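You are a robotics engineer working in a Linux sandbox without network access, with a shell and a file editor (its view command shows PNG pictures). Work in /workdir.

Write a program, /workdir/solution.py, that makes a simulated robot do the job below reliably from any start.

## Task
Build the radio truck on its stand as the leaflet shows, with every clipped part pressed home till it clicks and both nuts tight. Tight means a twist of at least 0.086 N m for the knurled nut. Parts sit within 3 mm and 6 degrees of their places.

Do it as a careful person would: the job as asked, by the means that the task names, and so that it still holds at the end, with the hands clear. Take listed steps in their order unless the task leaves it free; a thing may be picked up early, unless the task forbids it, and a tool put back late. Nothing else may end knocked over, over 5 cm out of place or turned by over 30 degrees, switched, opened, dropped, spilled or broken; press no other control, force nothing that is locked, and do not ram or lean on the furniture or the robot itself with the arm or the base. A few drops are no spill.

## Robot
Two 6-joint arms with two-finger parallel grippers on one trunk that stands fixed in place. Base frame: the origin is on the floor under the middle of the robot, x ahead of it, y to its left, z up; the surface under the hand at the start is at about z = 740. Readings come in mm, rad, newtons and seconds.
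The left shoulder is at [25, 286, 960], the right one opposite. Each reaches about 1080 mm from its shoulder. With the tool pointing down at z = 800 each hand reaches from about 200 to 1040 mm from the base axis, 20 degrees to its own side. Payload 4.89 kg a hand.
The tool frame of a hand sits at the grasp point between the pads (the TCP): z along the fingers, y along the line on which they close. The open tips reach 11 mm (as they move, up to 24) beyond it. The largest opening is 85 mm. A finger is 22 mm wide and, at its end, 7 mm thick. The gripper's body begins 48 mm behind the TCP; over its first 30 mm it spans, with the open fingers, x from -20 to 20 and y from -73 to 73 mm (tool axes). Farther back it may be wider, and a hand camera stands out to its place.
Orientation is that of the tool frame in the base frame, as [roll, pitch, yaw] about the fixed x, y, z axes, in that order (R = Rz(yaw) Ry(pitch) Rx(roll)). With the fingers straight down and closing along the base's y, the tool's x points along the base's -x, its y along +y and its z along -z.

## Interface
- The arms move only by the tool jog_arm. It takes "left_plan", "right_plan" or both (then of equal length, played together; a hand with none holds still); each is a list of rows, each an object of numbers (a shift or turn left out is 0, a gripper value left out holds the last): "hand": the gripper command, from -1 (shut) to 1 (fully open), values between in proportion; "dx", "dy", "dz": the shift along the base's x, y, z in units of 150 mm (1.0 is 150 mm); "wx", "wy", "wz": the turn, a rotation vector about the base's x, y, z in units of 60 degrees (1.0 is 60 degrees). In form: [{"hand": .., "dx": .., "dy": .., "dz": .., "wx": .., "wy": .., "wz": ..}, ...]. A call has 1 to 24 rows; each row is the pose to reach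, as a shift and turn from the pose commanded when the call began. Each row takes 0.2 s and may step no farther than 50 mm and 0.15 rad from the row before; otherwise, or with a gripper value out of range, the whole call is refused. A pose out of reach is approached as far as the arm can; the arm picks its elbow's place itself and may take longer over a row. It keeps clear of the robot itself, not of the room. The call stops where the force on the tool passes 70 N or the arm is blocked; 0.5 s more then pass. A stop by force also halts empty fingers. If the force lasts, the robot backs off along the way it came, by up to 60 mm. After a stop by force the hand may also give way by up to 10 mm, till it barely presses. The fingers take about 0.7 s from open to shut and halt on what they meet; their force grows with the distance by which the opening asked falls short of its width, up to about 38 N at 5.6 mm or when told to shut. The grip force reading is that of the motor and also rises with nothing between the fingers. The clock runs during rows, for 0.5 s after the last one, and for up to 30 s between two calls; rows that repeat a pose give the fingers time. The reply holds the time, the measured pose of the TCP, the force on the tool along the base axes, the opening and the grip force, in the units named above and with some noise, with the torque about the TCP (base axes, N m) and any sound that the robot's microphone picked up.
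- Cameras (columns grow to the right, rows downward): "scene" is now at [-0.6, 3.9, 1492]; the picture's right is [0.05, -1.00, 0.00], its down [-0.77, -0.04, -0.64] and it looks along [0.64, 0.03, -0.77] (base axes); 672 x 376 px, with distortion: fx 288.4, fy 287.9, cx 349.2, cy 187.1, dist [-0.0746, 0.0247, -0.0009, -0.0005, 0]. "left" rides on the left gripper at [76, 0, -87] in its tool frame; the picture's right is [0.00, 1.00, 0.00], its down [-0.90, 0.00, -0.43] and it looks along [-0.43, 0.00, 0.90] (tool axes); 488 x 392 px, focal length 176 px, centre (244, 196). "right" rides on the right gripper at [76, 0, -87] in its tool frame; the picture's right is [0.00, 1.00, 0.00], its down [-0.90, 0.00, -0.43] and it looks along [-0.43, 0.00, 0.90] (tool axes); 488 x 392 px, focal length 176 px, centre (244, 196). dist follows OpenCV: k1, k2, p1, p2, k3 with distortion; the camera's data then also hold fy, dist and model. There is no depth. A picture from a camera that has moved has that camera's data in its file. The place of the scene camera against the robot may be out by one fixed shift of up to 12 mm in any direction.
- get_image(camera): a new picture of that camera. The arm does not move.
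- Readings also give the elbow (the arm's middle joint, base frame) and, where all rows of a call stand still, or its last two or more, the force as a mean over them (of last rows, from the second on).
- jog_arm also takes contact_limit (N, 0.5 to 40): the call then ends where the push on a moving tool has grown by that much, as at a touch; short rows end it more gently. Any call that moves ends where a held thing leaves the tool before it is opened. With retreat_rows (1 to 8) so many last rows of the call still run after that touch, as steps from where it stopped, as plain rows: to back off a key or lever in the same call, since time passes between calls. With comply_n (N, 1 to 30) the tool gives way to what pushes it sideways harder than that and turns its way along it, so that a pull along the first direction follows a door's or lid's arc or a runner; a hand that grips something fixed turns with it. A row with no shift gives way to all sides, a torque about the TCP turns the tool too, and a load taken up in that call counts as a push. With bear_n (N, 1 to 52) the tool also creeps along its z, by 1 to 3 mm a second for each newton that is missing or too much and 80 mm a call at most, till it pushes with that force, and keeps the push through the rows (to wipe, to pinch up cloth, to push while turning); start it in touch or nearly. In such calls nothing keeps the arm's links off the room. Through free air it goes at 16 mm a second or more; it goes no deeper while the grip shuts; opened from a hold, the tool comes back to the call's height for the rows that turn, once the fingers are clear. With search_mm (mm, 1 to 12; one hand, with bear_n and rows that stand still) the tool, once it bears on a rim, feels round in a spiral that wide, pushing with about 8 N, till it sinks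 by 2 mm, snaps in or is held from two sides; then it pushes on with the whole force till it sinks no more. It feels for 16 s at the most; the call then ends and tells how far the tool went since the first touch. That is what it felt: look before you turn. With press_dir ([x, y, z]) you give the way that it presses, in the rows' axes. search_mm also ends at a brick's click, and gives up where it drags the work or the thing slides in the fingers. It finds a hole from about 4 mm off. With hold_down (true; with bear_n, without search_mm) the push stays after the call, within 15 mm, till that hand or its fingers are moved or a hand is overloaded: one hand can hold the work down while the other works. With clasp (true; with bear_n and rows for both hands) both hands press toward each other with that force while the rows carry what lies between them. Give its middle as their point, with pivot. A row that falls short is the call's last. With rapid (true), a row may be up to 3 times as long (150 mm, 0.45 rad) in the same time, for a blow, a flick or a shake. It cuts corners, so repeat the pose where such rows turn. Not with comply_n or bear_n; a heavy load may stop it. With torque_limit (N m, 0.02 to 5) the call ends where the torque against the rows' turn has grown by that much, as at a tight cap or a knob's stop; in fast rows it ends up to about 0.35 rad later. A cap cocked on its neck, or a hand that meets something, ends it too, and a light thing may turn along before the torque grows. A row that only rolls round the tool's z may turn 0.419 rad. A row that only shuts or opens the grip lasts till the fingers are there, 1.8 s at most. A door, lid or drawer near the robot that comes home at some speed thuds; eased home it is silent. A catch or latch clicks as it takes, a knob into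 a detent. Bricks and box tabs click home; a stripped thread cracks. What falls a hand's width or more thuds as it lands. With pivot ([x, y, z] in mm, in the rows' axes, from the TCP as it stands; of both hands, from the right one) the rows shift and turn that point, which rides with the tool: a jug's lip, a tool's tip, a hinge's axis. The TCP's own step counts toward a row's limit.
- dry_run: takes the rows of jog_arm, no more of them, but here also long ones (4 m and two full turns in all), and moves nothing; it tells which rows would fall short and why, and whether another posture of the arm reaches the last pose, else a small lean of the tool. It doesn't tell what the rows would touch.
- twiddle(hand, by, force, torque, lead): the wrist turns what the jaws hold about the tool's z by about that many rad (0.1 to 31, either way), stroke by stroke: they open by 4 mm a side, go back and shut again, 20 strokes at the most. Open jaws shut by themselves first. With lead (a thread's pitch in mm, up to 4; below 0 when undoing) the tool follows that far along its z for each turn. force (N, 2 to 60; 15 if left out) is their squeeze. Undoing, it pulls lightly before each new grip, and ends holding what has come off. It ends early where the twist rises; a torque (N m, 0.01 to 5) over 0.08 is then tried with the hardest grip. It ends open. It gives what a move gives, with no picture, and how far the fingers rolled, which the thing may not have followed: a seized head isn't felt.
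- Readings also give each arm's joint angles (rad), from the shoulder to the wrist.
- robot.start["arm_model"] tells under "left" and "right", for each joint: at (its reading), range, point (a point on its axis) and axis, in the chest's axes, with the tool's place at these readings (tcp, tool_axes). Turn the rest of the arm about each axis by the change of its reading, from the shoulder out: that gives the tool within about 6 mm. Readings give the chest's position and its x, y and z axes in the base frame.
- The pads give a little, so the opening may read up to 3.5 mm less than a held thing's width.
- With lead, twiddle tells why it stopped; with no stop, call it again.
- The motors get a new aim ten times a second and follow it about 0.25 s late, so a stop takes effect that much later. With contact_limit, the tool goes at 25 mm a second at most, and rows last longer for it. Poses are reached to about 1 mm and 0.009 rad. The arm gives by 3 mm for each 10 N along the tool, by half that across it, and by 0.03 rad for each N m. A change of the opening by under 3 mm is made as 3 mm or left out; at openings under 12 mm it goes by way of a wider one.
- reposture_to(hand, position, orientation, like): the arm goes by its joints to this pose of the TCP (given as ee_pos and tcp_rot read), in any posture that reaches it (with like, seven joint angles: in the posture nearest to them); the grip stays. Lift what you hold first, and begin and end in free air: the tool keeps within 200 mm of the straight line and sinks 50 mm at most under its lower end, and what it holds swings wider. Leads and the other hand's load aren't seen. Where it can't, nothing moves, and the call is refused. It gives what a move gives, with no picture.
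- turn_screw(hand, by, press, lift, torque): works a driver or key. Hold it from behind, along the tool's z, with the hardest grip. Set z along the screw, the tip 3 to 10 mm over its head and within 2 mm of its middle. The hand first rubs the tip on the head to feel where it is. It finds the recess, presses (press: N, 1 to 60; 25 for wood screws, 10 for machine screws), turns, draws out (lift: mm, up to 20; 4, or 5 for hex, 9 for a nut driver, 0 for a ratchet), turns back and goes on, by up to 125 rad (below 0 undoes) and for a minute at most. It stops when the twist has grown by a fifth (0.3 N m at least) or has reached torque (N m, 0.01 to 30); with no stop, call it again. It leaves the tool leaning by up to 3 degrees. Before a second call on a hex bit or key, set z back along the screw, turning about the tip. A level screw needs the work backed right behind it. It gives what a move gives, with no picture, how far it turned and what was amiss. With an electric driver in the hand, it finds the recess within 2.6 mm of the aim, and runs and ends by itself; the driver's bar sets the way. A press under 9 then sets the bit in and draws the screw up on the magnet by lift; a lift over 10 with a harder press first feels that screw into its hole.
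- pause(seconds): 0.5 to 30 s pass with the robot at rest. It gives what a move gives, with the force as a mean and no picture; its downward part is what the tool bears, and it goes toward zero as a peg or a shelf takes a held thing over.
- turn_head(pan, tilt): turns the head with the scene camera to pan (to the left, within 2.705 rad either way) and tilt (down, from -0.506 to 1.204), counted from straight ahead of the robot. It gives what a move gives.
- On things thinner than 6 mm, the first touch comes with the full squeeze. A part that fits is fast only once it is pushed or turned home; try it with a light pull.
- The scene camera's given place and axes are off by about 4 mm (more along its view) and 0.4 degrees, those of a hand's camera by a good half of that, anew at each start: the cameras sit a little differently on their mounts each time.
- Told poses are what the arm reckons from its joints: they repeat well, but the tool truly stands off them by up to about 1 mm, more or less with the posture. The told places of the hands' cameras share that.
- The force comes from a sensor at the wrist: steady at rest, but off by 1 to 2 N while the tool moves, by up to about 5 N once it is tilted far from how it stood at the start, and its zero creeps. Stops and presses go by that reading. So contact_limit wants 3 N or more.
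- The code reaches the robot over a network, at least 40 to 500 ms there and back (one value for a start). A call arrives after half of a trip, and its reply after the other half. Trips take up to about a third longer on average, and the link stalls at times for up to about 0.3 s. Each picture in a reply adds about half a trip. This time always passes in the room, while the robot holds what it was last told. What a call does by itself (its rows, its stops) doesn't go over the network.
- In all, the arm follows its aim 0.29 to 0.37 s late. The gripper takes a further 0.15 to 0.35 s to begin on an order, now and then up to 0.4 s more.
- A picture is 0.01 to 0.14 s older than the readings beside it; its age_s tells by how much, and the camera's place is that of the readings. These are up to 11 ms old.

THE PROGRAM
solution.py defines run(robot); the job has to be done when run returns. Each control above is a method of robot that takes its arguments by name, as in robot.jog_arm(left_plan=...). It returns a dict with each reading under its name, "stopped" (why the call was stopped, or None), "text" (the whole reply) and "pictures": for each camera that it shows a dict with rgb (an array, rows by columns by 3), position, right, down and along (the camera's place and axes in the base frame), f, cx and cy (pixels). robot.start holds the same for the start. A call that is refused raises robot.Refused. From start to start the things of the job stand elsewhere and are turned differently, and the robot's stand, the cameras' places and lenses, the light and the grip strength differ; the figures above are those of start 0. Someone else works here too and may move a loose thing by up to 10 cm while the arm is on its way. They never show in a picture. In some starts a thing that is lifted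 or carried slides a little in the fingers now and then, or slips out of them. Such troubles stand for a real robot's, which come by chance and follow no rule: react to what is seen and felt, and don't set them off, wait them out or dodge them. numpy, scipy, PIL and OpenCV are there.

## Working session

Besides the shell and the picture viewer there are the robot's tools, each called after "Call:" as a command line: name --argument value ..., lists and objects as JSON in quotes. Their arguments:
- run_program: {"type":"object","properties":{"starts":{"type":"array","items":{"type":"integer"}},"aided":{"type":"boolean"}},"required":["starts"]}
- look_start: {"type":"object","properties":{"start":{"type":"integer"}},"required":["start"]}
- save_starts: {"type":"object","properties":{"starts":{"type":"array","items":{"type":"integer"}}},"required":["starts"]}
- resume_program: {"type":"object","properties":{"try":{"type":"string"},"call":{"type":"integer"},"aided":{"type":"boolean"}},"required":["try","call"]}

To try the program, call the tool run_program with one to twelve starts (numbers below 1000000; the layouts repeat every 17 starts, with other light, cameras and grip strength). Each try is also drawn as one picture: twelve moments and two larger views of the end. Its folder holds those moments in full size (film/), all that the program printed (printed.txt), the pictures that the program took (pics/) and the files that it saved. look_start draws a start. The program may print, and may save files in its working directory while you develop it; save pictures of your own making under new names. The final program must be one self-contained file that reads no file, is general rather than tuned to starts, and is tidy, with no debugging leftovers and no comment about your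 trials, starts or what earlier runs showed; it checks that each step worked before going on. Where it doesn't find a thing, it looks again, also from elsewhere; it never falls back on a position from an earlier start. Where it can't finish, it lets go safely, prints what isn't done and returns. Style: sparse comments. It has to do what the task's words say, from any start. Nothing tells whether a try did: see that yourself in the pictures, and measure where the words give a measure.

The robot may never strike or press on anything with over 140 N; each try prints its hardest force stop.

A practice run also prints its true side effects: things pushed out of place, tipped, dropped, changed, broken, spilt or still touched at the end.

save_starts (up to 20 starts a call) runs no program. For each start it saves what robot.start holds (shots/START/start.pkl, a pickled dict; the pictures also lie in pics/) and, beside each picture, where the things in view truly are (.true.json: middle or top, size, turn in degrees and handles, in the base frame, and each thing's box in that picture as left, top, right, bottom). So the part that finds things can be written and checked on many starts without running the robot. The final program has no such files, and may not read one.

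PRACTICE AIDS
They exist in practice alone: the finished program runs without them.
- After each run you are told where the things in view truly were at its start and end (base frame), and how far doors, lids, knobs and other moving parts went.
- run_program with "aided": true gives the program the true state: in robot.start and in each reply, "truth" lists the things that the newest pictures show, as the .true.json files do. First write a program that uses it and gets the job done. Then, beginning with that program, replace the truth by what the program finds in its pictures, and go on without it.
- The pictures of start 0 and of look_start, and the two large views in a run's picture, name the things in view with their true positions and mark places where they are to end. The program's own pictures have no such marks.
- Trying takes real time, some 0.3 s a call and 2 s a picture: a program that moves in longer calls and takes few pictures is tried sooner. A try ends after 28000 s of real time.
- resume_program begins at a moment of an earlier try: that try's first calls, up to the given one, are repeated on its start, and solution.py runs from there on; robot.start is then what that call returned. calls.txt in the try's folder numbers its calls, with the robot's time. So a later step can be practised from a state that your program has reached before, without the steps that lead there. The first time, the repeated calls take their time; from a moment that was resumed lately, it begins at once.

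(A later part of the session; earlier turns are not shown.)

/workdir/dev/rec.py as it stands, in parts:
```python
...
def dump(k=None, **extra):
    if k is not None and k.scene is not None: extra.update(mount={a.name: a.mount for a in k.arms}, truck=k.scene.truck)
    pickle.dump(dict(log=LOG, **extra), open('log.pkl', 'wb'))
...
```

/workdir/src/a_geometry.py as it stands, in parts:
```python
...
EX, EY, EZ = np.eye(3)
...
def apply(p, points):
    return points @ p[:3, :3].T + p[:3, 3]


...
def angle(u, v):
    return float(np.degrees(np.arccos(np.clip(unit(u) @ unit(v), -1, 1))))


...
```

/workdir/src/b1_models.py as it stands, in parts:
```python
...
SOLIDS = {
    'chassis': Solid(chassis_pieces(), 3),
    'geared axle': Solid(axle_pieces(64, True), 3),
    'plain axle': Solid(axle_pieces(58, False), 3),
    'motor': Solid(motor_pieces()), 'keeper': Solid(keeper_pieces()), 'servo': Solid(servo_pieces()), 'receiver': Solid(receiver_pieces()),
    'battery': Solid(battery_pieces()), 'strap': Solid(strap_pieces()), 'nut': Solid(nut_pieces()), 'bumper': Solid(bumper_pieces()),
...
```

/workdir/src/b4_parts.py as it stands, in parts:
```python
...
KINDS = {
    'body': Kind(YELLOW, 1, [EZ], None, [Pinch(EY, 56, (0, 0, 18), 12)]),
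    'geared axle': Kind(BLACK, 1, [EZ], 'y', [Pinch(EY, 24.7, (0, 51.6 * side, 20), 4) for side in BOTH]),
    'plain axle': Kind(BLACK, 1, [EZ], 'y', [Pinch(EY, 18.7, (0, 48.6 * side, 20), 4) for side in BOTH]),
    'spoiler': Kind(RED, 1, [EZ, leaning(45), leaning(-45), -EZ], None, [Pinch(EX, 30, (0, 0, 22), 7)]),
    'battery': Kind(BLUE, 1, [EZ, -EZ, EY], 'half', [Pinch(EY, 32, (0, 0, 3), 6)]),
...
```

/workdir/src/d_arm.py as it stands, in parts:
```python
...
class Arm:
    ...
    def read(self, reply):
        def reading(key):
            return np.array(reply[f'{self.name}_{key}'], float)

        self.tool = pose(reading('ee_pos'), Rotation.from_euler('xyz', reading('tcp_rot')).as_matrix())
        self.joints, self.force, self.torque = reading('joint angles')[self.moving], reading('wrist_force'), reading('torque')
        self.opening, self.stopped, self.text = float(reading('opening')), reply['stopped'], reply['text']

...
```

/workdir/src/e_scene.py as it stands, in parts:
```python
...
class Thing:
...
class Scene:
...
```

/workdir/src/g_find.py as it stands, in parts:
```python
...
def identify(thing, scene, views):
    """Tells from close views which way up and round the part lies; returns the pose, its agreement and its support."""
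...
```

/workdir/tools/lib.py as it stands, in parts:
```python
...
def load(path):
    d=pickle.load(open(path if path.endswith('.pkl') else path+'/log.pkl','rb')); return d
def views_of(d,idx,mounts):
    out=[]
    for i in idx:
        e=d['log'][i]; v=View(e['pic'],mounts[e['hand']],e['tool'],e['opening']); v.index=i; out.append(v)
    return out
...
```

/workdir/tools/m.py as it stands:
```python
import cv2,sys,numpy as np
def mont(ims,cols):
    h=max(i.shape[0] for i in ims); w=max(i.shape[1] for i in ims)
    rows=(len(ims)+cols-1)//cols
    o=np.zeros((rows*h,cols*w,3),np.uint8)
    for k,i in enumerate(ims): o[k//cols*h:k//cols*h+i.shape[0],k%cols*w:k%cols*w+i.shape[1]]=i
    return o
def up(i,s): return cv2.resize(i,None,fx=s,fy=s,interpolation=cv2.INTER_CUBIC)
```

Call:
run_program --starts '[1,2,3,4,5,6,7,9]' --aided true

```text
start 1: the program ran to its end; ended at 391 s after 187 calls; force stops 0; side effects: none; picture: runs/025_start1/film.png
truly, at the start (base frame, mm): geared axle middle [725.0, 215.0, 784.0], turned -90.0 degrees; plain axle middle [815.0, 315.0, 778.0], turned 109.0 degrees; battery pack middle [461.0, 206.0, 749.0], turned -15.0 degrees; battery strap middle [735.0, -126.0, 760.0], turned -53.0 degrees; truck body middle [816.0, -340.0, 783.0], turned 136.0 degrees; truck motor middle [531.0, 364.0, 766.0], turned -42.0 degrees; axle keeper middle [469.0, -25.0, 752.0], turned -46.0 degrees; axle keeper middle [597.0, 427.0, 759.0], turned -164.0 degrees; steering servo middle [466.0, 277.0, 746.0], turned -147.0 degrees; receiver middle [545.0, 16.0, 762.0], turned -95.0 degrees; knurled nut middle [458.0, 156.0, 746.0], turned 66.0 degrees; knurled nut middle [672.0, -309.0, 760.0], turned 179.0 degrees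; bumper middle [487.0, -257.0, 748.0], turned 3.0 degrees; bumper middle [541.0, -409.0, 762.0], turned 6.0 degrees; post stopper middle [560.0, 107.0, 761.0], turned 151.0 degrees; post stopper middle [675.0, 132.0, 761.0], turned -37.0 degrees
truly, at the end (base frame, mm): geared axle middle [725.0, 215.0, 784.0], turned -90.0 degrees; plain axle middle [815.0, 315.0, 778.0], turned 109.0 degrees; battery pack middle [461.0, 206.0, 749.0], turned -15.0 degrees; battery strap middle [735.0, -126.0, 760.0], turned -53.0 degrees; truck body middle [816.0, -340.0, 783.0], turned 136.0 degrees; truck motor middle [531.0, 364.0, 766.0], turned -42.0 degrees; axle keeper middle [469.0, -25.0, 752.0], turned -46.0 degrees; axle keeper middle [597.0, 427.0, 759.0], turned -164.0 degrees; steering servo middle [466.0, 277.0, 746.0], turned -147.0 degrees; receiver middle [545.0, 16.0, 762.0], turned -95.0 degrees; knurled nut middle [458.0, 156.0, 746.0], turned 66.0 degrees; knurled nut middle [672.0, -309.0, 760.0], turned 179.0 degrees; bumper middle [487.0, -257.0, 748.0], turned 3.0 degrees; bumper middle [541.0, -409.0, 762.0], turned 6.0 degrees; post stopper middle [560.0, 107.0, 761.0], turned 151.0 degrees; spoiler middle [641.0, -389.0, 771.0], turned 158.0 degrees
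91 39.197386671

start 2: the program ran to its end; ended at 349 s after 179 calls; force stops 0; side effects: none; picture: runs/025_start2/film.png
truly, at the start (base frame, mm): geared axle middle [450.0, 191.0, 770.0], turned -166.0 degrees; plain axle middle [725.0, 300.0, 784.0], turned -90.0 degrees; battery pack middle [477.0, 384.0, 756.0], turned 49.0 degrees; battery strap middle [545.0, 30.0, 760.0], turned 58.0 degrees; truck body middle [743.0, -315.0, 784.0], turned -90.0 degrees; truck motor middle [750.0, 372.0, 766.0], turned 170.0 degrees; axle keeper middle [675.0, 440.0, 759.0], turned 130.0 degrees; axle keeper middle [587.0, 200.0, 766.0], turned 165.0 degrees; steering servo middle [501.0, 457.0, 746.0], turned -9.0 degrees; receiver middle [546.0, 464.0, 753.0], turned 161.0 degrees; knurled nut middle [543.0, 145.0, 760.0], turned 79.0 degrees; knurled nut middle [576.0, -252.0, 760.0], turned -41.0 degrees; bumper middle [477.0, 7.0, 748.0], turned -37.0 degrees; bumper middle [479.0, -89.0, 749.0], turned 65.0 degrees; post stopper middle [678.0, -313.0, 761.0], turned 129.0 degrees; spoiler middle [834.0, -328.0, 757.0], turned -9.0 degrees
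truly, at the end (base frame, mm): geared axle middle [450.0, 191.0, 770.0], turned -166.0 degrees; plain axle middle [725.0, 300.0, 784.0], turned -90.0 degrees; battery pack middle [477.0, 384.0, 756.0], turned 49.0 degrees; battery strap middle [545.0, 30.0, 760.0], turned 58.0 degrees; truck body middle [743.0, -315.0, 784.0], turned -90.0 degrees; truck motor middle [750.0, 372.0, 766.0], turned 170.0 degrees; axle keeper middle [675.0, 440.0, 759.0], turned 130.0 degrees; axle keeper middle [587.0, 200.0, 766.0], turned 165.0 degrees; steering servo middle [501.0, 457.0, 746.0], turned -9.0 degrees; receiver middle [546.0, 464.0, 753.0], turned 161.0 degrees; knurled nut middle [543.0, 145.0, 760.0], turned 79.0 degrees; knurled nut middle [576.0, -252.0, 760.0], turned -41.0 degrees; bumper middle [477.0, 7.0, 748.0], turned -37.0 degrees; bumper middle [479.0, -89.0, 749.0], turned 65.0 degrees; post stopper middle [792.0, -66.0, 761.0], turned 94.0 degrees; post stopper middle [678.0, -313.0, 761.0], turned 129.0 degrees
87 38.3203527

start 3: the program ran to its end; ended at 367 s after 186 calls; force stops 0; side effects: none; picture: runs/025_start3/film.png
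truly, at the start (base frame, mm): geared axle middle [510.0, 355.0, 770.0], turned 177.0 degrees; plain axle middle [802.0, 83.0, 784.0], turned -163.0 degrees; battery pack middle [685.0, 333.0, 763.0], turned 166.0 degrees; battery strap middle [547.0, 165.0, 759.0], turned -3.0 degrees; truck body middle [793.0, -315.0, 784.0], turned -90.0 degrees; truck motor middle [502.0, 228.0, 752.0], turned 50.0 degrees; axle keeper middle [804.0, 428.0, 766.0], turned 113.0 degrees; axle keeper middle [798.0, 200.0, 766.0], turned -57.0 degrees; steering servo middle [750.0, 301.0, 760.0], turned 83.0 degrees; receiver middle [535.0, 121.0, 748.0], turned -11.0 degrees; knurled nut middle [924.0, -272.0, 746.0], turned 165.0 degrees; knurled nut middle [621.0, 80.0, 760.0], turned 75.0 degrees; bumper middle [704.0, -218.0, 762.0], turned -32.0 degrees; bumper middle [814.0, -41.0, 762.0], turned 2.0 degrees; post stopper middle [642.0, -145.0, 761.0], turned 78.0 degrees; post stopper middle [573.0, -216.0, 761.0], turned 95.0 degrees
truly, at the end (base frame, mm): geared axle middle [510.0, 355.0, 770.0], turned 177.0 degrees; plain axle middle [802.0, 83.0, 784.0], turned -163.0 degrees; battery pack middle [685.0, 333.0, 763.0], turned 166.0 degrees; battery strap middle [547.0, 165.0, 759.0], turned -3.0 degrees; truck body middle [781.0, -227.0, 784.0], turned -90.0 degrees; truck motor middle [502.0, 228.0, 752.0], turned 50.0 degrees; axle keeper middle [804.0, 428.0, 766.0], turned 113.0 degrees; axle keeper middle [798.0, 200.0, 766.0], turned -57.0 degrees; steering servo middle [750.0, 301.0, 760.0], turned 83.0 degrees; receiver middle [535.0, 121.0, 748.0], turned -11.0 degrees; knurled nut middle [924.0, -272.0, 746.0], turned 165.0 degrees; knurled nut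 middle [621.0, 80.0, 760.0], turned 75.0 degrees; bumper middle [704.0, -218.0, 762.0], turned -32.0 degrees; bumper middle [814.0, -41.0, 762.0], turned 2.0 degrees; post stopper middle [642.0, -145.0, 761.0], turned 78.0 degrees; post stopper middle [573.0, -216.0, 761.0], turned 95.0 degrees
90 39.776191105

start 4: the program ran to its end; ended at 354 s after 177 calls; force stops 0; side effects: none; picture: runs/025_start4/film.png
truly, at the start (base frame, mm): geared axle middle [825.0, 315.0, 784.0], turned -90.0 degrees; plain axle middle [872.0, 442.0, 784.0], turned -128.0 degrees; battery pack middle [588.0, 202.0, 758.0], turned 168.0 degrees; battery strap middle [796.0, 195.0, 760.0], turned -116.0 degrees; truck body middle [844.0, -262.0, 784.0], turned -91.0 degrees; truck motor middle [672.0, 618.0, 752.0], turned -86.0 degrees; axle keeper middle [592.0, 339.0, 752.0], turned -1.0 degrees; axle keeper middle [563.0, 426.0, 752.0], turned 107.0 degrees; steering servo middle [865.0, 159.0, 760.0], turned -45.0 degrees; receiver middle [657.0, 223.0, 762.0], turned -88.0 degrees; knurled nut middle [807.0, 68.0, 760.0], turned 74.0 degrees; knurled nut middle [726.0, -78.0, 760.0], turned 155.0 degrees; bumper middle [656.0, -161.0, 762.0], turned -69.0 degrees; bumper middle [593.0, -18.0, 757.0], turned -38.0 degrees; post stopper middle [548.0, 1.0, 747.0], turned -66.0 degrees; spoiler middle [725.0, -240.0, 771.0], turned -135.0 degrees
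truly, at the end (base frame, mm): geared axle middle [825.0, 315.0, 784.0], turned -90.0 degrees; plain axle middle [872.0, 442.0, 784.0], turned -128.0 degrees; battery pack middle [588.0, 202.0, 758.0], turned 168.0 degrees; battery strap middle [796.0, 195.0, 760.0], turned -116.0 degrees; truck body middle [844.0, -262.0, 784.0], turned -91.0 degrees; truck motor middle [672.0, 618.0, 752.0], turned -86.0 degrees; axle keeper middle [592.0, 339.0, 752.0], turned -1.0 degrees; axle keeper middle [563.0, 426.0, 752.0], turned 107.0 degrees; steering servo middle [865.0, 159.0, 760.0], turned -45.0 degrees; receiver middle [657.0, 223.0, 762.0], turned -88.0 degrees; knurled nut middle [726.0, -78.0, 760.0], turned 155.0 degrees; bumper middle [656.0, -161.0, 762.0], turned -69.0 degrees; bumper middle [593.0, -18.0, 757.0], turned -38.0 degrees; post stopper middle [548.0, 1.0, 747.0], turned -66.0 degrees; post stopper middle [803.0, 119.0, 761.0], turned -70.0 degrees; spoiler middle [725.0, -240.0, 771.0], turned -135.0 degrees
86 38.847220704

start 5: the program ran to its end; ended at 391 s after 180 calls; force stops 0; side effects: none; picture: runs/025_start5/film.png
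truly, at the start (base frame, mm): geared axle middle [566.0, 264.0, 778.0], turned -86.0 degrees; plain axle middle [844.0, 534.0, 778.0], turned -1.0 degrees; battery pack middle [636.0, 511.0, 763.0], turned -175.0 degrees; battery strap middle [843.0, 246.0, 760.0], turned 97.0 degrees; truck body middle [872.0, -266.0, 784.0], turned -118.0 degrees; truck motor middle [788.0, 355.0, 766.0], turned 99.0 degrees; axle keeper middle [592.0, 359.0, 759.0], turned -68.0 degrees; axle keeper middle [749.0, 562.0, 752.0], turned -97.0 degrees; steering servo middle [614.0, 457.0, 760.0], turned 167.0 degrees; receiver middle [795.0, 254.0, 762.0], turned 14.0 degrees; knurled nut middle [538.0, 37.0, 746.0], turned 131.0 degrees; knurled nut middle [674.0, 155.0, 760.0], turned -128.0 degrees; bumper middle [636.0, 88.0, 762.0], turned -148.0 degrees; bumper middle [612.0, -297.0, 762.0], turned -13.0 degrees; post stopper middle [841.0, -44.0, 761.0], turned -176.0 degrees; post stopper middle [811.0, -15.0, 761.0], turned -13.0 degrees
truly, at the end (base frame, mm): geared axle middle [566.0, 264.0, 778.0], turned -86.0 degrees; plain axle middle [844.0, 534.0, 778.0], turned -1.0 degrees; battery pack middle [636.0, 511.0, 763.0], turned -175.0 degrees; battery strap middle [843.0, 246.0, 760.0], turned 97.0 degrees; truck body middle [872.0, -266.0, 784.0], turned -118.0 degrees; truck motor middle [788.0, 355.0, 766.0], turned 99.0 degrees; axle keeper middle [592.0, 359.0, 759.0], turned -68.0 degrees; axle keeper middle [749.0, 562.0, 752.0], turned -97.0 degrees; steering servo middle [614.0, 457.0, 760.0], turned 167.0 degrees; receiver middle [795.0, 254.0, 762.0], turned 14.0 degrees; knurled nut middle [538.0, 37.0, 746.0], turned 131.0 degrees; knurled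 nut middle [674.0, 155.0, 760.0], turned -128.0 degrees; bumper middle [636.0, 88.0, 762.0], turned -148.0 degrees; bumper middle [612.0, -297.0, 762.0], turned -13.0 degrees; spoiler middle [575.0, -95.0, 758.0], turned 73.0 degrees; lamp bar middle [738.0, -108.0, 760.0], turned -74.0 degrees
87 38.77358637

start 6: the program ran to its end; ended at 338 s after 181 calls; force stops 0; side effects: none; picture: runs/025_start6/film.png
truly, at the start (base frame, mm): geared axle middle [417.0, 251.0, 778.0], turned -79.0 degrees; plain axle middle [702.0, 437.0, 784.0], turned -101.0 degrees; battery pack middle [696.0, 525.0, 763.0], turned -25.0 degrees; battery strap middle [669.0, -28.0, 760.0], turned -101.0 degrees; truck body middle [696.0, -243.0, 784.0], turned 88.0 degrees; truck motor middle [502.0, 566.0, 752.0], turned 63.0 degrees; axle keeper middle [566.0, 441.0, 765.0], turned -176.0 degrees; axle keeper middle [427.0, 109.0, 752.0], turned 165.0 degrees; steering servo middle [652.0, 212.0, 760.0], turned 129.0 degrees; receiver middle [483.0, 378.0, 762.0], turned -105.0 degrees; knurled nut middle [717.0, 187.0, 760.0], turned -60.0 degrees; knurled nut middle [702.0, 144.0, 760.0], turned -100.0 degrees; bumper middle [516.0, 99.0, 762.0], turned -83.0 degrees; bumper middle [432.0, -121.0, 756.0], turned 67.0 degrees; post stopper middle [638.0, 161.0, 761.0], turned 148.0 degrees; post stopper middle [766.0, -169.0, 747.0], turned -158.0 degrees
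truly, at the end (base frame, mm): geared axle middle [417.0, 251.0, 778.0], turned -79.0 degrees; plain axle middle [702.0, 437.0, 784.0], turned -101.0 degrees; battery pack middle [696.0, 525.0, 763.0], turned -25.0 degrees; battery strap middle [669.0, -28.0, 760.0], turned -101.0 degrees; truck body middle [696.0, -243.0, 784.0], turned 88.0 degrees; truck motor middle [502.0, 566.0, 752.0], turned 63.0 degrees; axle keeper middle [566.0, 441.0, 765.0], turned -176.0 degrees; axle keeper middle [427.0, 109.0, 752.0], turned 165.0 degrees; steering servo middle [652.0, 212.0, 760.0], turned 129.0 degrees; receiver middle [483.0, 378.0, 762.0], turned -105.0 degrees; knurled nut middle [717.0, 187.0, 760.0], turned -60.0 degrees; knurled nut middle [702.0, 144.0, 760.0], turned -100.0 degrees; bumper middle [516.0, 99.0, 762.0], turned -83.0 degrees; bumper middle [432.0, -121.0, 756.0], turned 67.0 degrees; post stopper middle [766.0, -169.0, 747.0], turned -158.0 degrees; spoiler middle [470.0, -200.0, 771.0], turned -67.0 degrees
88 38.714943629

start 7: the program ran to its end; ended at 341 s after 184 calls; force stops 0; side effects: none; picture: runs/025_start7/film.png
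truly, at the start (base frame, mm): geared axle middle [675.0, 215.0, 784.0], turned -90.0 degrees; plain axle middle [403.0, 310.0, 777.0], turned 117.0 degrees; battery pack middle [498.0, 462.0, 757.0], turned -107.0 degrees; battery strap middle [499.0, 40.0, 760.0], turned 37.0 degrees; truck body middle [784.0, -348.0, 782.0], turned 170.0 degrees; truck motor middle [633.0, 437.0, 766.0], turned -96.0 degrees; axle keeper middle [408.0, 4.0, 752.0], turned 40.0 degrees; axle keeper middle [610.0, 298.0, 766.0], turned 100.0 degrees; steering servo middle [422.0, 151.0, 746.0], turned -109.0 degrees; receiver middle [778.0, 299.0, 748.0], turned 114.0 degrees; knurled nut middle [475.0, 146.0, 760.0], turned 77.0 degrees; knurled nut middle [720.0, 82.0, 760.0], turned 32.0 degrees; bumper middle [413.0, -79.0, 748.0], turned 170.0 degrees; bumper middle [651.0, -133.0, 762.0], turned 176.0 degrees; post stopper middle [750.0, -176.0, 761.0], turned -147.0 degrees; post stopper middle [590.0, -447.0, 761.0], turned -176.0 degrees
truly, at the end (base frame, mm): geared axle middle [675.0, 215.0, 784.0], turned -90.0 degrees; plain axle middle [403.0, 310.0, 777.0], turned 117.0 degrees; battery pack middle [498.0, 462.0, 757.0], turned -107.0 degrees; battery strap middle [499.0, 40.0, 760.0], turned 37.0 degrees; truck body middle [784.0, -348.0, 782.0], turned 170.0 degrees; truck motor middle [633.0, 437.0, 766.0], turned -96.0 degrees; axle keeper middle [408.0, 4.0, 752.0], turned 40.0 degrees; axle keeper middle [610.0, 298.0, 766.0], turned 100.0 degrees; steering servo middle [422.0, 151.0, 746.0], turned -109.0 degrees; receiver middle [778.0, 299.0, 748.0], turned 114.0 degrees; knurled nut middle [475.0, 146.0, 760.0], turned 77.0 degrees; knurled nut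 middle [720.0, 82.0, 760.0], turned 32.0 degrees; bumper middle [413.0, -79.0, 748.0], turned 170.0 degrees; bumper middle [651.0, -133.0, 762.0], turned 176.0 degrees; post stopper middle [590.0, -447.0, 761.0], turned -176.0 degrees; spoiler middle [464.0, -378.0, 765.0], turned 109.0 degrees
89 39.186126989

start 9: the program ran to its end; ended at 402 s after 181 calls; force stops 0; side effects: none; picture: runs/025_start9/film.png
truly, at the start (base frame, mm): geared axle middle [775.0, 265.0, 784.0], turned -90.0 degrees; plain axle middle [550.0, 223.0, 778.0], turned 119.0 degrees; battery pack middle [798.0, 461.0, 763.0], turned 74.0 degrees; battery strap middle [802.0, 49.0, 760.0], turned 58.0 degrees; truck body middle [793.0, -265.0, 784.0], turned -90.0 degrees; truck motor middle [518.0, 328.0, 752.0], turned 65.0 degrees; axle keeper middle [593.0, 26.0, 766.0], turned -73.0 degrees; axle keeper middle [510.0, 392.0, 752.0], turned -76.0 degrees; steering servo middle [801.0, 399.0, 760.0], turned -121.0 degrees; receiver middle [699.0, 516.0, 748.0], turned -79.0 degrees; knurled nut middle [658.0, -139.0, 760.0], turned 120.0 degrees; bumper middle [609.0, 105.0, 762.0], turned -175.0 degrees; bumper middle [537.0, -182.0, 756.0], turned 55.0 degrees; post stopper middle [563.0, -66.0, 761.0], turned 98.0 degrees; post stopper middle [518.0, 60.0, 747.0], turned -7.0 degrees; spoiler middle [684.0, -290.0, 771.0], turned -164.0 degrees
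truly, at the end (base frame, mm): geared axle middle [775.0, 265.0, 784.0], turned -90.0 degrees; plain axle middle [550.0, 223.0, 778.0], turned 119.0 degrees; battery pack middle [798.0, 461.0, 763.0], turned 74.0 degrees; battery strap middle [802.0, 49.0, 760.0], turned 58.0 degrees; truck body middle [793.0, -265.0, 784.0], turned -90.0 degrees; truck motor middle [518.0, 328.0, 752.0], turned 65.0 degrees; axle keeper middle [593.0, 26.0, 766.0], turned -73.0 degrees; axle keeper middle [510.0, 392.0, 752.0], turned -76.0 degrees; steering servo middle [801.0, 399.0, 760.0], turned -121.0 degrees; receiver middle [699.0, 516.0, 748.0], turned -79.0 degrees; knurled nut middle [658.0, -139.0, 760.0], turned 120.0 degrees; knurled nut middle [852.0, -262.0, 760.0], turned 95.0 degrees; bumper middle [609.0, 105.0, 762.0], turned -175.0 degrees; bumper middle [537.0, -182.0, 756.0], turned 55.0 degrees; post stopper middle [563.0, -66.0, 761.0], turned 98.0 degrees; post stopper middle [518.0, 60.0, 747.0], turned -7.0 degrees
88 38.742302547
```

```bash
cd /workdir; grep -h 'missed\|true\|calibrated\|->' runs/025_start*/notes.txt | cut -c1-170 | head -50
```

```text
[19] calibrated right [632.9  -9.8 781.1] [ -0.   -0.  -89.9] [0.69, 0.69, 0.69, 0.38, 0.66, 0.69, 0.5]
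[48] calibrated left [632.9  -9.7 781. ] [ -0.   -0.  -89.9] [0.61, 0.61, 0.61, 0.38, 0.46, 0.61, 0.44]
[66] true 17
[66] missed ['stopper']
[19] calibrated right [632.8 -10.2 781.1] [ -0.   -0.  -89.9] [0.64, 0.64, 0.37, 0.64, 0.32, 0.64, 0.47]
[48] calibrated left [633.  -10.1 781. ] [ -0.   -0.  -90.1] [0.65, 0.65, 0.65, 0.41, 0.48, 0.65, 0.46]
[66] true 17
[66] missed ['stopper']
[19] calibrated right [682.8  -9.  781.3] [ -0.    0.  -89.9] [0.67, 0.67, 0.67, 0.47, 0.45, 0.67, 0.48]
[46] calibrated left [683.2  -9.5 781.3] [ -0.   0. -90.] [0.65, 0.65, 0.65, 0.42, 0.49, 0.65, 0.48]
[62] true 17
[62] missed ['stopper', 'stopper']
[19] calibrated right [732.9  90.1 781.4] [ -0.   -0.  -90.1] [0.58, 0.58, 0.55, 0.55, 0.33, 0.58, 0.43]
[44] calibrated left [733.   88.5 780.6] [  0.   0. -90.] [0.61, 0.6, 0.61, 0.36, 0.54, 0.61, 0.45]
[60] true 18
[60] missed ['stopper']
[19] calibrated right [733.7  89.9 780.9] [ -0.   0. -90.] [0.51, 0.44, 0.49, 0.29, 0.36, 0.51, 0.36]
[44] calibrated left [732.8  89.8 780.6] [ -0.   -0.  -90.1] [0.48, 0.47, 0.47, 0.33, 0.4, 0.49, 0.33]
[60] true 18
[60] missed ['stopper']
[19] calibrated right [582.3  89.9 780.9] [ -0.   -0.1 -89.9] [0.7, 0.71, 0.7, 0.39, 0.69, 0.7, 0.52]
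[48] calibrated left [583.2  89.9 781.1] [  0.  -0. -90.] [0.63, 0.63, 0.63, 0.38, 0.47, 0.63, 0.46]
[66] true 18
[66] missed []
[19] calibrated right [583.1 -10.2 781. ] [ -0.    0.  -90.1] [0.5, 0.5, 0.5, 0.3, 0.36, 0.5, 0.38]
[48] calibrated left [583.  -10.  781.3] [ -0.   -0.  -90.1] [0.69, 0.69, 0.69, 0.44, 0.45, 0.69, 0.5]
[66] true 17
[66] missed ['stopper']
[19] calibrated right [682.9  39.9 781. ] [ -0.   -0.  -90.1] [0.57, 0.57, 0.57, 0.33, 0.46, 0.57, 0.41]
[46] calibrated left [682.7  40.2 780.3] [ -0.    0.  -90.1] [0.5, 0.5, 0.5, 0.34, 0.4, 0.5, 0.37]
[64] true 17
[64] missed ['stopper']
```

Call:
run_program --starts '[0,8,10,11,12,13,14,15,16]' --aided true

```text
start 0: the program ran to its end; ended at 447 s after 189 calls; force stops 0; side effects: none; picture: runs/026_start0/film.png
truly, at the start (base frame, mm): geared axle middle [643.0, 257.0, 784.0], turned -7.0 degrees; plain axle middle [546.0, 477.0, 778.0], turned -17.0 degrees; battery pack middle [450.0, 255.0, 762.0], turned 134.0 degrees; battery strap middle [750.0, 391.0, 760.0], turned -97.0 degrees; truck body middle [783.0, -307.0, 780.0], turned -119.0 degrees; truck motor middle [472.0, 368.0, 766.0], turned 88.0 degrees; axle keeper middle [499.0, 95.0, 766.0], turned 31.0 degrees; axle keeper middle [467.0, 470.0, 759.0], turned 171.0 degrees; steering servo middle [427.0, 333.0, 755.0], turned 109.0 degrees; receiver middle [429.0, 75.0, 748.0], turned 174.0 degrees; knurled nut middle [406.0, -38.0, 746.0], turned 69.0 degrees; knurled nut middle [639.0, -17.0, 760.0], turned 81.0 degrees; bumper middle [559.0, -204.0, 762.0], turned 159.0 degrees; bumper middle [449.0, -282.0, 760.0], turned -71.0 degrees; post stopper middle [640.0, -230.0, 761.0], turned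 103.0 degrees; post stopper middle [495.0, -32.0, 761.0], turned 117.0 degrees
truly, at the end (base frame, mm): geared axle middle [643.0, 257.0, 784.0], turned -7.0 degrees; plain axle middle [546.0, 477.0, 778.0], turned -17.0 degrees; battery pack middle [450.0, 255.0, 762.0], turned 134.0 degrees; battery strap middle [750.0, 391.0, 760.0], turned -97.0 degrees; truck body middle [783.0, -307.0, 780.0], turned -119.0 degrees; truck motor middle [472.0, 368.0, 766.0], turned 88.0 degrees; axle keeper middle [499.0, 95.0, 766.0], turned 31.0 degrees; axle keeper middle [467.0, 470.0, 759.0], turned 171.0 degrees; steering servo middle [427.0, 333.0, 755.0], turned 109.0 degrees; receiver middle [429.0, 75.0, 748.0], turned 174.0 degrees; knurled nut middle [406.0, -38.0, 746.0], turned 69.0 degrees; knurled nut middle [639.0, -17.0, 760.0], turned 81.0 degrees; bumper middle [559.0, -204.0, 762.0], turned 159.0 degrees; bumper middle [449.0, -282.0, 760.0], turned -71.0 degrees; post stopper middle [640.0, -230.0, 761.0], turned 103.0 degrees; post stopper middle [495.0, -32.0, 761.0], turned 117.0 degrees
91 35.397985782

start 8: the program ran to its end; ended at 425 s after 193 calls; force stops 0; side effects: none; picture: runs/026_start8/film.png
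truly, at the start (base frame, mm): geared axle middle [533.0, 550.0, 770.0], turned -69.0 degrees; plain axle middle [725.0, 300.0, 784.0], turned -90.0 degrees; battery pack middle [586.0, 159.0, 763.0], turned 165.0 degrees; battery strap middle [719.0, 104.0, 760.0], turned -13.0 degrees; truck body middle [783.0, -406.0, 784.0], turned 135.0 degrees; truck motor middle [761.0, 403.0, 766.0], turned 77.0 degrees; axle keeper middle [489.0, 172.0, 759.0], turned -76.0 degrees; axle keeper middle [832.0, 310.0, 750.0], turned 4.0 degrees; steering servo middle [487.0, 67.0, 751.0], turned -7.0 degrees; receiver middle [459.0, 284.0, 748.0], turned 12.0 degrees; knurled nut middle [729.0, 6.0, 760.0], turned -70.0 degrees; knurled nut middle [461.0, -134.0, 746.0], turned 141.0 degrees; bumper middle [557.0, -36.0, 762.0], turned 153.0 degrees; bumper middle [730.0, -179.0, 762.0], turned -6.0 degrees; post stopper middle [683.0, -211.0, 761.0], turned 149.0 degrees; post stopper middle [795.0, 138.0, 761.0], turned 96.0 degrees
truly, at the end (base frame, mm): geared axle middle [533.0, 550.0, 770.0], turned -69.0 degrees; plain axle middle [725.0, 300.0, 784.0], turned -90.0 degrees; battery pack middle [586.0, 159.0, 763.0], turned 165.0 degrees; battery strap middle [719.0, 104.0, 760.0], turned -13.0 degrees; truck body middle [783.0, -406.0, 784.0], turned 135.0 degrees; truck motor middle [761.0, 403.0, 766.0], turned 77.0 degrees; axle keeper middle [489.0, 172.0, 759.0], turned -76.0 degrees; axle keeper middle [832.0, 310.0, 750.0], turned 4.0 degrees; steering servo middle [487.0, 67.0, 751.0], turned -7.0 degrees; receiver middle [459.0, 284.0, 748.0], turned 12.0 degrees; knurled nut middle [729.0, 6.0, 760.0], turned -70.0 degrees; knurled nut middle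 [461.0, -134.0, 746.0], turned 141.0 degrees; bumper middle [557.0, -36.0, 762.0], turned 153.0 degrees; bumper middle [730.0, -179.0, 762.0], turned -6.0 degrees; post stopper middle [683.0, -211.0, 761.0], turned 149.0 degrees; post stopper middle [795.0, 138.0, 761.0], turned 96.0 degrees
94 35.751615803

start 10: the program ran to its end; ended at 397 s after 185 calls; force stops 0; side effects: none; picture: runs/026_start10/film.png
truly, at the start (base frame, mm): geared axle middle [675.0, 315.0, 784.0], turned -90.0 degrees; plain axle middle [418.0, 406.0, 770.0], turned 170.0 degrees; battery pack middle [558.0, 475.0, 763.0], turned 111.0 degrees; battery strap middle [661.0, 155.0, 760.0], turned -88.0 degrees; truck body middle [753.0, -172.0, 784.0], turned 179.0 degrees; truck motor middle [678.0, 569.0, 761.0], turned 165.0 degrees; axle keeper middle [469.0, 298.0, 759.0], turned 89.0 degrees; axle keeper middle [646.0, 409.0, 766.0], turned -50.0 degrees; steering servo middle [565.0, 535.0, 760.0], turned -20.0 degrees; receiver middle [776.0, 337.0, 748.0], turned 0.0 degrees; knurled nut middle [663.0, -96.0, 760.0], turned 127.0 degrees; knurled nut middle [543.0, -77.0, 760.0], turned -111.0 degrees; bumper middle [553.0, -148.0, 762.0], turned -118.0 degrees; bumper middle [435.0, -249.0, 748.0], turned 30.0 degrees; post stopper middle [722.0, 139.0, 761.0], turned 133.0 degrees; post stopper middle [467.0, 161.0, 761.0], turned 78.0 degrees
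truly, at the end (base frame, mm): geared axle middle [675.0, 315.0, 784.0], turned -90.0 degrees; plain axle middle [418.0, 406.0, 770.0], turned 170.0 degrees; battery pack middle [558.0, 475.0, 763.0], turned 111.0 degrees; battery strap middle [661.0, 155.0, 760.0], turned -88.0 degrees; truck body middle [753.0, -172.0, 784.0], turned 179.0 degrees; truck motor middle [678.0, 569.0, 761.0], turned 165.0 degrees; axle keeper middle [469.0, 298.0, 759.0], turned 89.0 degrees; axle keeper middle [646.0, 409.0, 766.0], turned -50.0 degrees; steering servo middle [565.0, 535.0, 760.0], turned -20.0 degrees; receiver middle [776.0, 337.0, 748.0], turned 0.0 degrees; bumper middle [553.0, -148.0, 762.0], turned -118.0 degrees; bumper middle [435.0, -249.0, 748.0], turned 30.0 degrees; post stopper middle [722.0, 139.0, 761.0], turned 133.0 degrees; post stopper middle [467.0, 161.0, 761.0], turned 78.0 degrees; spoiler middle [698.0, -290.0, 771.0], turned 73.0 degrees; lamp bar middle [447.0, -4.0, 757.0], turned -80.0 degrees
90 35.411858475

start 11: the program ran to its end; ended at 351 s after 181 calls; force stops 0; side effects: none; picture: runs/026_start11/film.png
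truly, at the start (base frame, mm): geared axle middle [675.0, 215.0, 784.0], turned -90.0 degrees; plain axle middle [541.0, 468.0, 778.0], turned 141.0 degrees; battery pack middle [689.0, 382.0, 763.0], turned -84.0 degrees; battery strap middle [688.0, 113.0, 760.0], turned -170.0 degrees; truck body middle [776.0, -345.0, 782.0], turned 47.0 degrees; truck motor middle [780.0, 282.0, 752.0], turned -104.0 degrees; axle keeper middle [428.0, 115.0, 759.0], turned -76.0 degrees; axle keeper middle [399.0, 182.0, 752.0], turned 116.0 degrees; steering servo middle [655.0, 470.0, 746.0], turned -146.0 degrees; receiver middle [483.0, 345.0, 762.0], turned -100.0 degrees; knurled nut middle [348.0, -27.0, 746.0], turned -177.0 degrees; knurled nut middle [478.0, 175.0, 760.0], turned 83.0 degrees; bumper middle [415.0, -104.0, 748.0], turned -109.0 degrees; bumper middle [434.0, -362.0, 748.0], turned 28.0 degrees; post stopper middle [417.0, -152.0, 747.0], turned 38.0 degrees; post stopper middle [468.0, -301.0, 761.0], turned 49.0 degrees
truly, at the end (base frame, mm): geared axle middle [675.0, 215.0, 784.0], turned -90.0 degrees; plain axle middle [541.0, 468.0, 778.0], turned 141.0 degrees; battery pack middle [689.0, 382.0, 763.0], turned -84.0 degrees; battery strap middle [688.0, 113.0, 760.0], turned -170.0 degrees; truck body middle [776.0, -345.0, 782.0], turned 47.0 degrees; truck motor middle [780.0, 282.0, 752.0], turned -104.0 degrees; axle keeper middle [428.0, 115.0, 759.0], turned -76.0 degrees; axle keeper middle [399.0, 182.0, 752.0], turned 116.0 degrees; steering servo middle [655.0, 470.0, 746.0], turned -146.0 degrees; receiver middle [483.0, 345.0, 762.0], turned -100.0 degrees; knurled nut middle [348.0, -27.0, 746.0], turned -177.0 degrees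; knurled nut middle [478.0, 175.0, 760.0], turned 83.0 degrees; bumper middle [415.0, -104.0, 748.0], turned -109.0 degrees; bumper middle [434.0, -362.0, 748.0], turned 28.0 degrees; post stopper middle [468.0, -301.0, 761.0], turned 49.0 degrees; spoiler middle [600.0, -314.0, 771.0], turned 93.0 degrees
88 34.213757942

start 12: the program ran to its end; ended at 376 s after 193 calls; force stops 0; side effects: none; picture: runs/026_start12/film.png
truly, at the start (base frame, mm): geared axle middle [757.0, 412.0, 784.0], turned -6.0 degrees; plain axle middle [789.0, 196.0, 784.0], turned 175.0 degrees; battery pack middle [764.0, 527.0, 763.0], turned -77.0 degrees; battery strap middle [560.0, 73.0, 760.0], turned -107.0 degrees; truck body middle [793.0, -215.0, 784.0], turned -90.0 degrees; truck motor middle [501.0, 234.0, 752.0], turned -32.0 degrees; axle keeper middle [498.0, 52.0, 752.0], turned 168.0 degrees; axle keeper middle [582.0, 520.0, 766.0], turned -67.0 degrees; steering servo middle [711.0, 553.0, 751.0], turned -178.0 degrees; receiver middle [542.0, 169.0, 748.0], turned -99.0 degrees; knurled nut middle [636.0, 172.0, 760.0], turned 160.0 degrees; knurled nut middle [611.0, -5.0, 760.0], turned -12.0 degrees; bumper middle [666.0, -236.0, 762.0], turned 140.0 degrees; bumper middle [799.0, 53.0, 762.0], turned 33.0 degrees; post stopper middle [632.0, -45.0, 761.0], turned -128.0 degrees; post stopper middle [673.0, -160.0, 761.0], turned 144.0 degrees
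truly, at the end (base frame, mm): geared axle middle [757.0, 412.0, 784.0], turned -6.0 degrees; plain axle middle [789.0, 196.0, 784.0], turned 175.0 degrees; battery pack middle [764.0, 527.0, 763.0], turned -77.0 degrees; battery strap middle [560.0, 73.0, 760.0], turned -107.0 degrees; truck body middle [793.0, -215.0, 784.0], turned -90.0 degrees; truck motor middle [501.0, 234.0, 752.0], turned -32.0 degrees; axle keeper middle [498.0, 52.0, 752.0], turned 168.0 degrees; axle keeper middle [582.0, 520.0, 766.0], turned -67.0 degrees; steering servo middle [711.0, 553.0, 751.0], turned -178.0 degrees; receiver middle [542.0, 169.0, 748.0], turned -99.0 degrees; knurled nut middle [636.0, 172.0, 760.0], turned 160.0 degrees; knurled nut middle [611.0, -5.0, 760.0], turned -12.0 degrees; bumper middle [666.0, -236.0, 762.0], turned 140.0 degrees; bumper middle [799.0, 53.0, 762.0], turned 33.0 degrees; post stopper middle [632.0, -45.0, 761.0], turned -128.0 degrees; post stopper middle [673.0, -160.0, 761.0], turned 144.0 degrees
94 34.965801543

start 13: the program ran to its end; ended at 356 s after 179 calls; force stops 0; side effects: none; picture: runs/026_start13/film.png
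truly, at the start (base frame, mm): geared axle middle [825.0, 315.0, 784.0], turned -90.0 degrees; plain axle middle [825.0, 400.0, 784.0], turned -90.0 degrees; battery pack middle [553.0, 410.0, 749.0], turned 27.0 degrees; battery strap middle [807.0, 210.0, 760.0], turned 121.0 degrees; truck body middle [922.0, -247.0, 783.0], turned 38.0 degrees; truck motor middle [752.0, 510.0, 766.0], turned -34.0 degrees; axle keeper middle [842.0, 487.0, 766.0], turned 133.0 degrees; axle keeper middle [615.0, 298.0, 766.0], turned 15.0 degrees; steering servo middle [677.0, 485.0, 760.0], turned -19.0 degrees; receiver middle [655.0, 555.0, 748.0], turned -70.0 degrees; knurled nut middle [696.0, 319.0, 760.0], turned 110.0 degrees; knurled nut middle [518.0, 97.0, 746.0], turned 136.0 degrees; bumper middle [553.0, -103.0, 748.0], turned -32.0 degrees; bumper middle [590.0, 116.0, 756.0], turned 136.0 degrees; post stopper middle [653.0, 232.0, 761.0], turned -129.0 degrees; post stopper middle [666.0, 122.0, 761.0], turned -59.0 degrees
truly, at the end (base frame, mm): geared axle middle [825.0, 315.0, 784.0], turned -90.0 degrees; plain axle middle [825.0, 400.0, 784.0], turned -90.0 degrees; battery pack middle [553.0, 410.0, 749.0], turned 27.0 degrees; battery strap middle [807.0, 210.0, 760.0], turned 121.0 degrees; truck body middle [922.0, -247.0, 783.0], turned 38.0 degrees; truck motor middle [752.0, 510.0, 766.0], turned -34.0 degrees; axle keeper middle [842.0, 487.0, 766.0], turned 133.0 degrees; axle keeper middle [615.0, 298.0, 766.0], turned 15.0 degrees; steering servo middle [677.0, 485.0, 760.0], turned -19.0 degrees; receiver middle [655.0, 555.0, 748.0], turned -70.0 degrees; knurled nut middle [518.0, 97.0, 746.0], turned 136.0 degrees; bumper middle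 [553.0, -103.0, 748.0], turned -32.0 degrees; bumper middle [590.0, 116.0, 756.0], turned 136.0 degrees; post stopper middle [666.0, 122.0, 761.0], turned -59.0 degrees; spoiler middle [576.0, -227.0, 757.0], turned -31.0 degrees; lamp bar middle [769.0, -71.0, 760.0], turned 27.0 degrees
87 33.908126927

start 14: the program ran to its end; ended at 360 s after 187 calls; force stops 0; side effects: none; picture: runs/026_start14/film.png
truly, at the start (base frame, mm): geared axle middle [725.0, 265.0, 784.0], turned -90.0 degrees; plain axle middle [771.0, 393.0, 784.0], turned 41.0 degrees; battery pack middle [482.0, 448.0, 749.0], turned 88.0 degrees; battery strap middle [567.0, -61.0, 760.0], turned 91.0 degrees; truck body middle [743.0, -265.0, 784.0], turned -90.0 degrees; truck motor middle [633.0, 414.0, 766.0], turned 167.0 degrees; axle keeper middle [444.0, 219.0, 750.0], turned 141.0 degrees; axle keeper middle [754.0, 189.0, 766.0], turned 91.0 degrees; steering servo middle [493.0, 302.0, 751.0], turned 108.0 degrees; receiver middle [475.0, 109.0, 748.0], turned 27.0 degrees; knurled nut middle [695.0, 212.0, 760.0], turned 156.0 degrees; knurled nut middle [767.0, 127.0, 760.0], turned -130.0 degrees; bumper middle [480.0, 33.0, 755.0], turned -50.0 degrees; bumper middle [710.0, -14.0, 762.0], turned -129.0 degrees; post stopper middle [498.0, -99.0, 747.0], turned 93.0 degrees; post stopper middle [788.0, -2.0, 761.0], turned -32.0 degrees
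truly, at the end (base frame, mm): geared axle middle [725.0, 265.0, 784.0], turned -90.0 degrees; plain axle middle [771.0, 393.0, 784.0], turned 41.0 degrees; battery pack middle [482.0, 448.0, 749.0], turned 88.0 degrees; battery strap middle [567.0, -61.0, 760.0], turned 91.0 degrees; truck body middle [743.0, -265.0, 784.0], turned -90.0 degrees; truck motor middle [633.0, 414.0, 766.0], turned 167.0 degrees; axle keeper middle [444.0, 219.0, 750.0], turned 141.0 degrees; axle keeper middle [754.0, 189.0, 766.0], turned 91.0 degrees; steering servo middle [493.0, 302.0, 751.0], turned 108.0 degrees; receiver middle [475.0, 109.0, 748.0], turned 27.0 degrees; knurled nut middle [695.0, 212.0, 760.0], turned 156.0 degrees; knurled nut middle [767.0, 127.0, 760.0], turned -130.0 degrees; bumper middle [480.0, 33.0, 755.0], turned -50.0 degrees; bumper middle [710.0, -14.0, 762.0], turned -129.0 degrees; spoiler middle [628.0, -376.0, 771.0], turned -127.0 degrees; lamp bar middle [522.0, -208.0, 760.0], turned 140.0 degrees
91 33.646079395

start 15: the program ran to its end; ended at 366 s after 189 calls; force stops 0; side effects: none; picture: runs/026_start15/film.png
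truly, at the start (base frame, mm): geared axle middle [725.0, 215.0, 784.0], turned -90.0 degrees; plain axle middle [566.0, 248.0, 784.0], turned 70.0 degrees; battery pack middle [599.0, 487.0, 749.0], turned 155.0 degrees; battery strap middle [718.0, 77.0, 760.0], turned 59.0 degrees; truck body middle [743.0, -315.0, 784.0], turned -90.0 degrees; truck motor middle [539.0, 139.0, 766.0], turned 123.0 degrees; axle keeper middle [489.0, 341.0, 759.0], turned -88.0 degrees; axle keeper middle [781.0, 381.0, 766.0], turned 21.0 degrees; steering servo middle [513.0, 69.0, 760.0], turned -99.0 degrees; receiver middle [635.0, 353.0, 762.0], turned -115.0 degrees; knurled nut middle [488.0, 4.0, 746.0], turned 153.0 degrees; knurled nut middle [679.0, -299.0, 760.0], turned -140.0 degrees; bumper middle [533.0, -438.0, 762.0], turned 162.0 degrees; bumper middle [826.0, -301.0, 756.0], turned -58.0 degrees; post stopper middle [584.0, -8.0, 761.0], turned 61.0 degrees; post stopper middle [512.0, -355.0, 761.0], turned 97.0 degrees
truly, at the end (base frame, mm): geared axle middle [725.0, 215.0, 784.0], turned -90.0 degrees; plain axle middle [566.0, 248.0, 784.0], turned 70.0 degrees; battery pack middle [599.0, 487.0, 749.0], turned 155.0 degrees; battery strap middle [718.0, 77.0, 760.0], turned 59.0 degrees; truck body middle [743.0, -315.0, 784.0], turned -90.0 degrees; truck motor middle [539.0, 139.0, 766.0], turned 123.0 degrees; axle keeper middle [489.0, 341.0, 759.0], turned -88.0 degrees; axle keeper middle [781.0, 381.0, 766.0], turned 21.0 degrees; steering servo middle [513.0, 69.0, 760.0], turned -99.0 degrees; receiver middle [635.0, 353.0, 762.0], turned -115.0 degrees; knurled nut middle [488.0, 4.0, 746.0], turned 153.0 degrees; knurled nut middle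 [679.0, -299.0, 760.0], turned -140.0 degrees; bumper middle [533.0, -438.0, 762.0], turned 162.0 degrees; bumper middle [826.0, -301.0, 756.0], turned -58.0 degrees; post stopper middle [584.0, -8.0, 761.0], turned 61.0 degrees; post stopper middle [512.0, -355.0, 761.0], turned 97.0 degrees
92 35.218919419

start 16: the program ran to its end; ended at 400 s after 192 calls; force stops 0; side effects: none; picture: runs/026_start16/film.png
truly, at the start (base frame, mm): geared axle middle [788.0, 351.0, 784.0], turned 151.0 degrees; plain axle middle [445.0, 358.0, 770.0], turned 168.0 degrees; battery pack middle [726.0, 484.0, 763.0], turned 121.0 degrees; battery strap middle [796.0, 58.0, 760.0], turned -96.0 degrees; truck body middle [819.0, -319.0, 783.0], turned 126.0 degrees; truck motor middle [652.0, 516.0, 752.0], turned -67.0 degrees; axle keeper middle [510.0, 93.0, 759.0], turned 64.0 degrees; axle keeper middle [581.0, 513.0, 750.0], turned -92.0 degrees; steering servo middle [555.0, 354.0, 760.0], turned -149.0 degrees; receiver middle [726.0, 88.0, 762.0], turned -99.0 degrees; knurled nut middle [793.0, -119.0, 760.0], turned -45.0 degrees; knurled nut middle [507.0, 16.0, 760.0], turned 57.0 degrees; bumper middle [542.0, -361.0, 762.0], turned -57.0 degrees; bumper middle [594.0, -237.0, 762.0], turned 88.0 degrees; post stopper middle [640.0, -136.0, 761.0], turned -173.0 degrees; post stopper middle [776.0, 177.0, 761.0], turned -118.0 degrees
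truly, at the end (base frame, mm): geared axle middle [788.0, 351.0, 784.0], turned 151.0 degrees; plain axle middle [445.0, 358.0, 770.0], turned 168.0 degrees; battery pack middle [726.0, 484.0, 763.0], turned 121.0 degrees; battery strap middle [796.0, 58.0, 760.0], turned -96.0 degrees; truck body middle [819.0, -319.0, 783.0], turned 126.0 degrees; truck motor middle [652.0, 516.0, 752.0], turned -67.0 degrees; axle keeper middle [510.0, 93.0, 759.0], turned 64.0 degrees; axle keeper middle [581.0, 513.0, 750.0], turned -92.0 degrees; steering servo middle [555.0, 354.0, 760.0], turned -149.0 degrees; receiver middle [726.0, 88.0, 762.0], turned -99.0 degrees; knurled nut middle [793.0, -119.0, 760.0], turned -45.0 degrees; knurled nut middle [507.0, 16.0, 760.0], turned 57.0 degrees; bumper middle [542.0, -361.0, 762.0], turned -57.0 degrees; bumper middle [594.0, -237.0, 762.0], turned 88.0 degrees; post stopper middle [640.0, -136.0, 761.0], turned -173.0 degrees; post stopper middle [776.0, 177.0, 761.0], turned -118.0 degrees
92 34.792699989
```

```bash
cd /workdir && cat > /tmp/id.py <<'E'
exec(open('/workdir/tools/lib.py').read())
NAMES={'geared axle':'geared axle','plain axle':'plain axle','battery pack':'battery','battery strap':'strap','truck body':'body','truck motor':'motor','axle keeper':'keeper','steering servo':'servo','receiver':'receiver','knurled nut':'nut','bumper':'bumper','post stopper':'stopper','spoiler':'spoiler','lamp bar':'lamp bar','aerial tube':'aerial'}
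def rundir(n): return glob.glob(f'/workdir/runs/02[56]_start{n}')[0]
def setup(n):
    r=rundir(n); d=load(r); st=load(r+'/cp_close.pkl')
    sc=Scene(st['truck']); sc.room,sc.table=st['room'],st['table']; sc.loose=[Thing(*t) for t in st['loose']]
    return d,st,sc
def truths(d,idx):
    out=[]
    for i in idx:
        for t in d['log'][i]['truth'] or []:
            if t['name'] in NAMES and not any(o['name']==t['name'] and o['centre']==t['centre'] for o in out): out.append(t)
    return out
def job(n):
    d,st,sc=setup(n); out=[]
    for kind,place,idx,extra in st['close']:
        vs=views_of(d,idx,d['mount'])
        t=next((t for t in sc.loose if t.kind==kind and np.allclose(t.place,place)),None) or Thing(kind,place)
        t0=time.time(); fits=identify(t,sc,vs)
        tr=[x for x in truths(d,range(len(d['log']))) if NAMES[x['name']]==kind]
        mid=apply(fits[0][0],t.solid.middle)
        tr=min(tr,key=lambda x:np.linalg.norm(mid-x['centre'])) if tr else None
        out.append(dict(n=n,kind=kind,guess=place,idx=idx,extra=extra,fits=fits,truth=tr,time=time.time()-t0))
    return out
if __name__=='__main__':
    import multiprocessing as mp
    with mp.Pool(2) as p: res=sum(p.map(job,range(17),1),[])
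    pickle.dump(res,open('/tmp/id.pkl','wb'))
E
time python /tmp/id.py; cat > /tmp/id2.py <<'E'
exec(open('/workdir/tools/lib.py').read())
res=pickle.load(open('/tmp/id.pkl','rb'))
for kind in (sys.argv[1:] or KINDS):
    rs=[r for r in res if r['kind']==kind]; good=[]
    print('==',kind,len(rs),'time',round(np.mean([r['time'] for r in rs]),1))
    for r in rs:
        p,m,s=r['fits'][0]; mid=apply(p,SOLIDS[kind].middle); t=r['truth']
        e=mid-t['centre'] if t else np.full(3,np.nan); tl=angle(p[:3,2],EZ)
        dy=(np.degrees(np.arctan2(p[1,0],p[0,0]))-t['yaw']+180)%360-180 if t else 0
        bad=not np.linalg.norm(e)<2.2 or (t and abs(tl-t['tilt'])>4 and abs(180-tl-t['tilt'])>4 and KINDS[kind].round_about!='y')
        if bad: print('  ',r['n'],'X' if r['extra'] else '',len(r['idx']),'err',e.round(1),'tilt',round(tl),t and t['tilt'],'dyaw',round(dy),'m %.2f s %.2f'%(m,s))
        else: good.append((m,s,*e))
    if good: g=np.array(good); print('   good',len(g),'match',g[:,0].min().round(2),np.median(g[:,0]).round(2),'support',g[:,1].min().round(2),np.median(g[:,1]).round(2),'err',g[:,2:].mean(0),g[:,2:].std(0))
E
python /tmp/id2.py
```

```text
/workdir/src/c_vision.py:117: RuntimeWarning: invalid value encountered in divide
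  return total * solid.skin[3] / (len(points) * FULL * len(views))
multiprocessing.pool.RemoteTraceback: 
"""
Traceback (most recent call last):
  File "/tmp/id.py", line 19, in job
    t0=time.time(); fits=identify(t,sc,vs)
                         ~~~~~~~~^^^^^^^^^
  File "/workdir/src/g_find.py", line 84, in identify
    place, support = rested(Thing(thing.kind, place), scene, views, screens)
                     ~~~~~~^^^^^^^^^^^^^^^^^^^^^^^^^^^^^^^^^^^^^^^^^^^^^^^^^
  File "/workdir/src/g_find.py", line 59, in rested
    place, support = refine(solid, thing.place, views, (4, 4, 4, 0.15, 0.15, 0.3), screens=screens)
                     ~~~~~~^^^^^^^^^^^^^^^^^^^^^^^^^^^^^^^^^^^^^^^^^^^^^^^^^^^^^^^^^^^^^^^^^^^^^^^^
  File "/workdir/src/c_vision.py", line 240, in refine
    matrix, vector = prior.copy(), -prior @ np.r_[difference(place, expected), views[0].mount * calibrate]
                                                                               ~~~~~^^^
IndexError: list index out of range
"""

The above exception was the direct cause of the following exception:

Traceback (most recent call last):
  File "/tmp/id.py", line 27, in <module>
    with mp.Pool(2) as p: res=sum(p.map(job,range(17),1),[])
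                                  ~~~~~^^^^^^^^^^^^^^^^^
IndexError: list index out of range

real	1m50.813s
user	3m29.532s
sys	0m4.586s
Traceback (most recent call last):
  File "/tmp/id2.py", line 2, in <module>
    res=pickle.load(open('/tmp/id.pkl','rb'))
                    ~~~~^^^^^^^^^^^^^^^^^^^^
FileNotFoundError: [Errno 2] No such file or directory: '/tmp/id.pkl'
```

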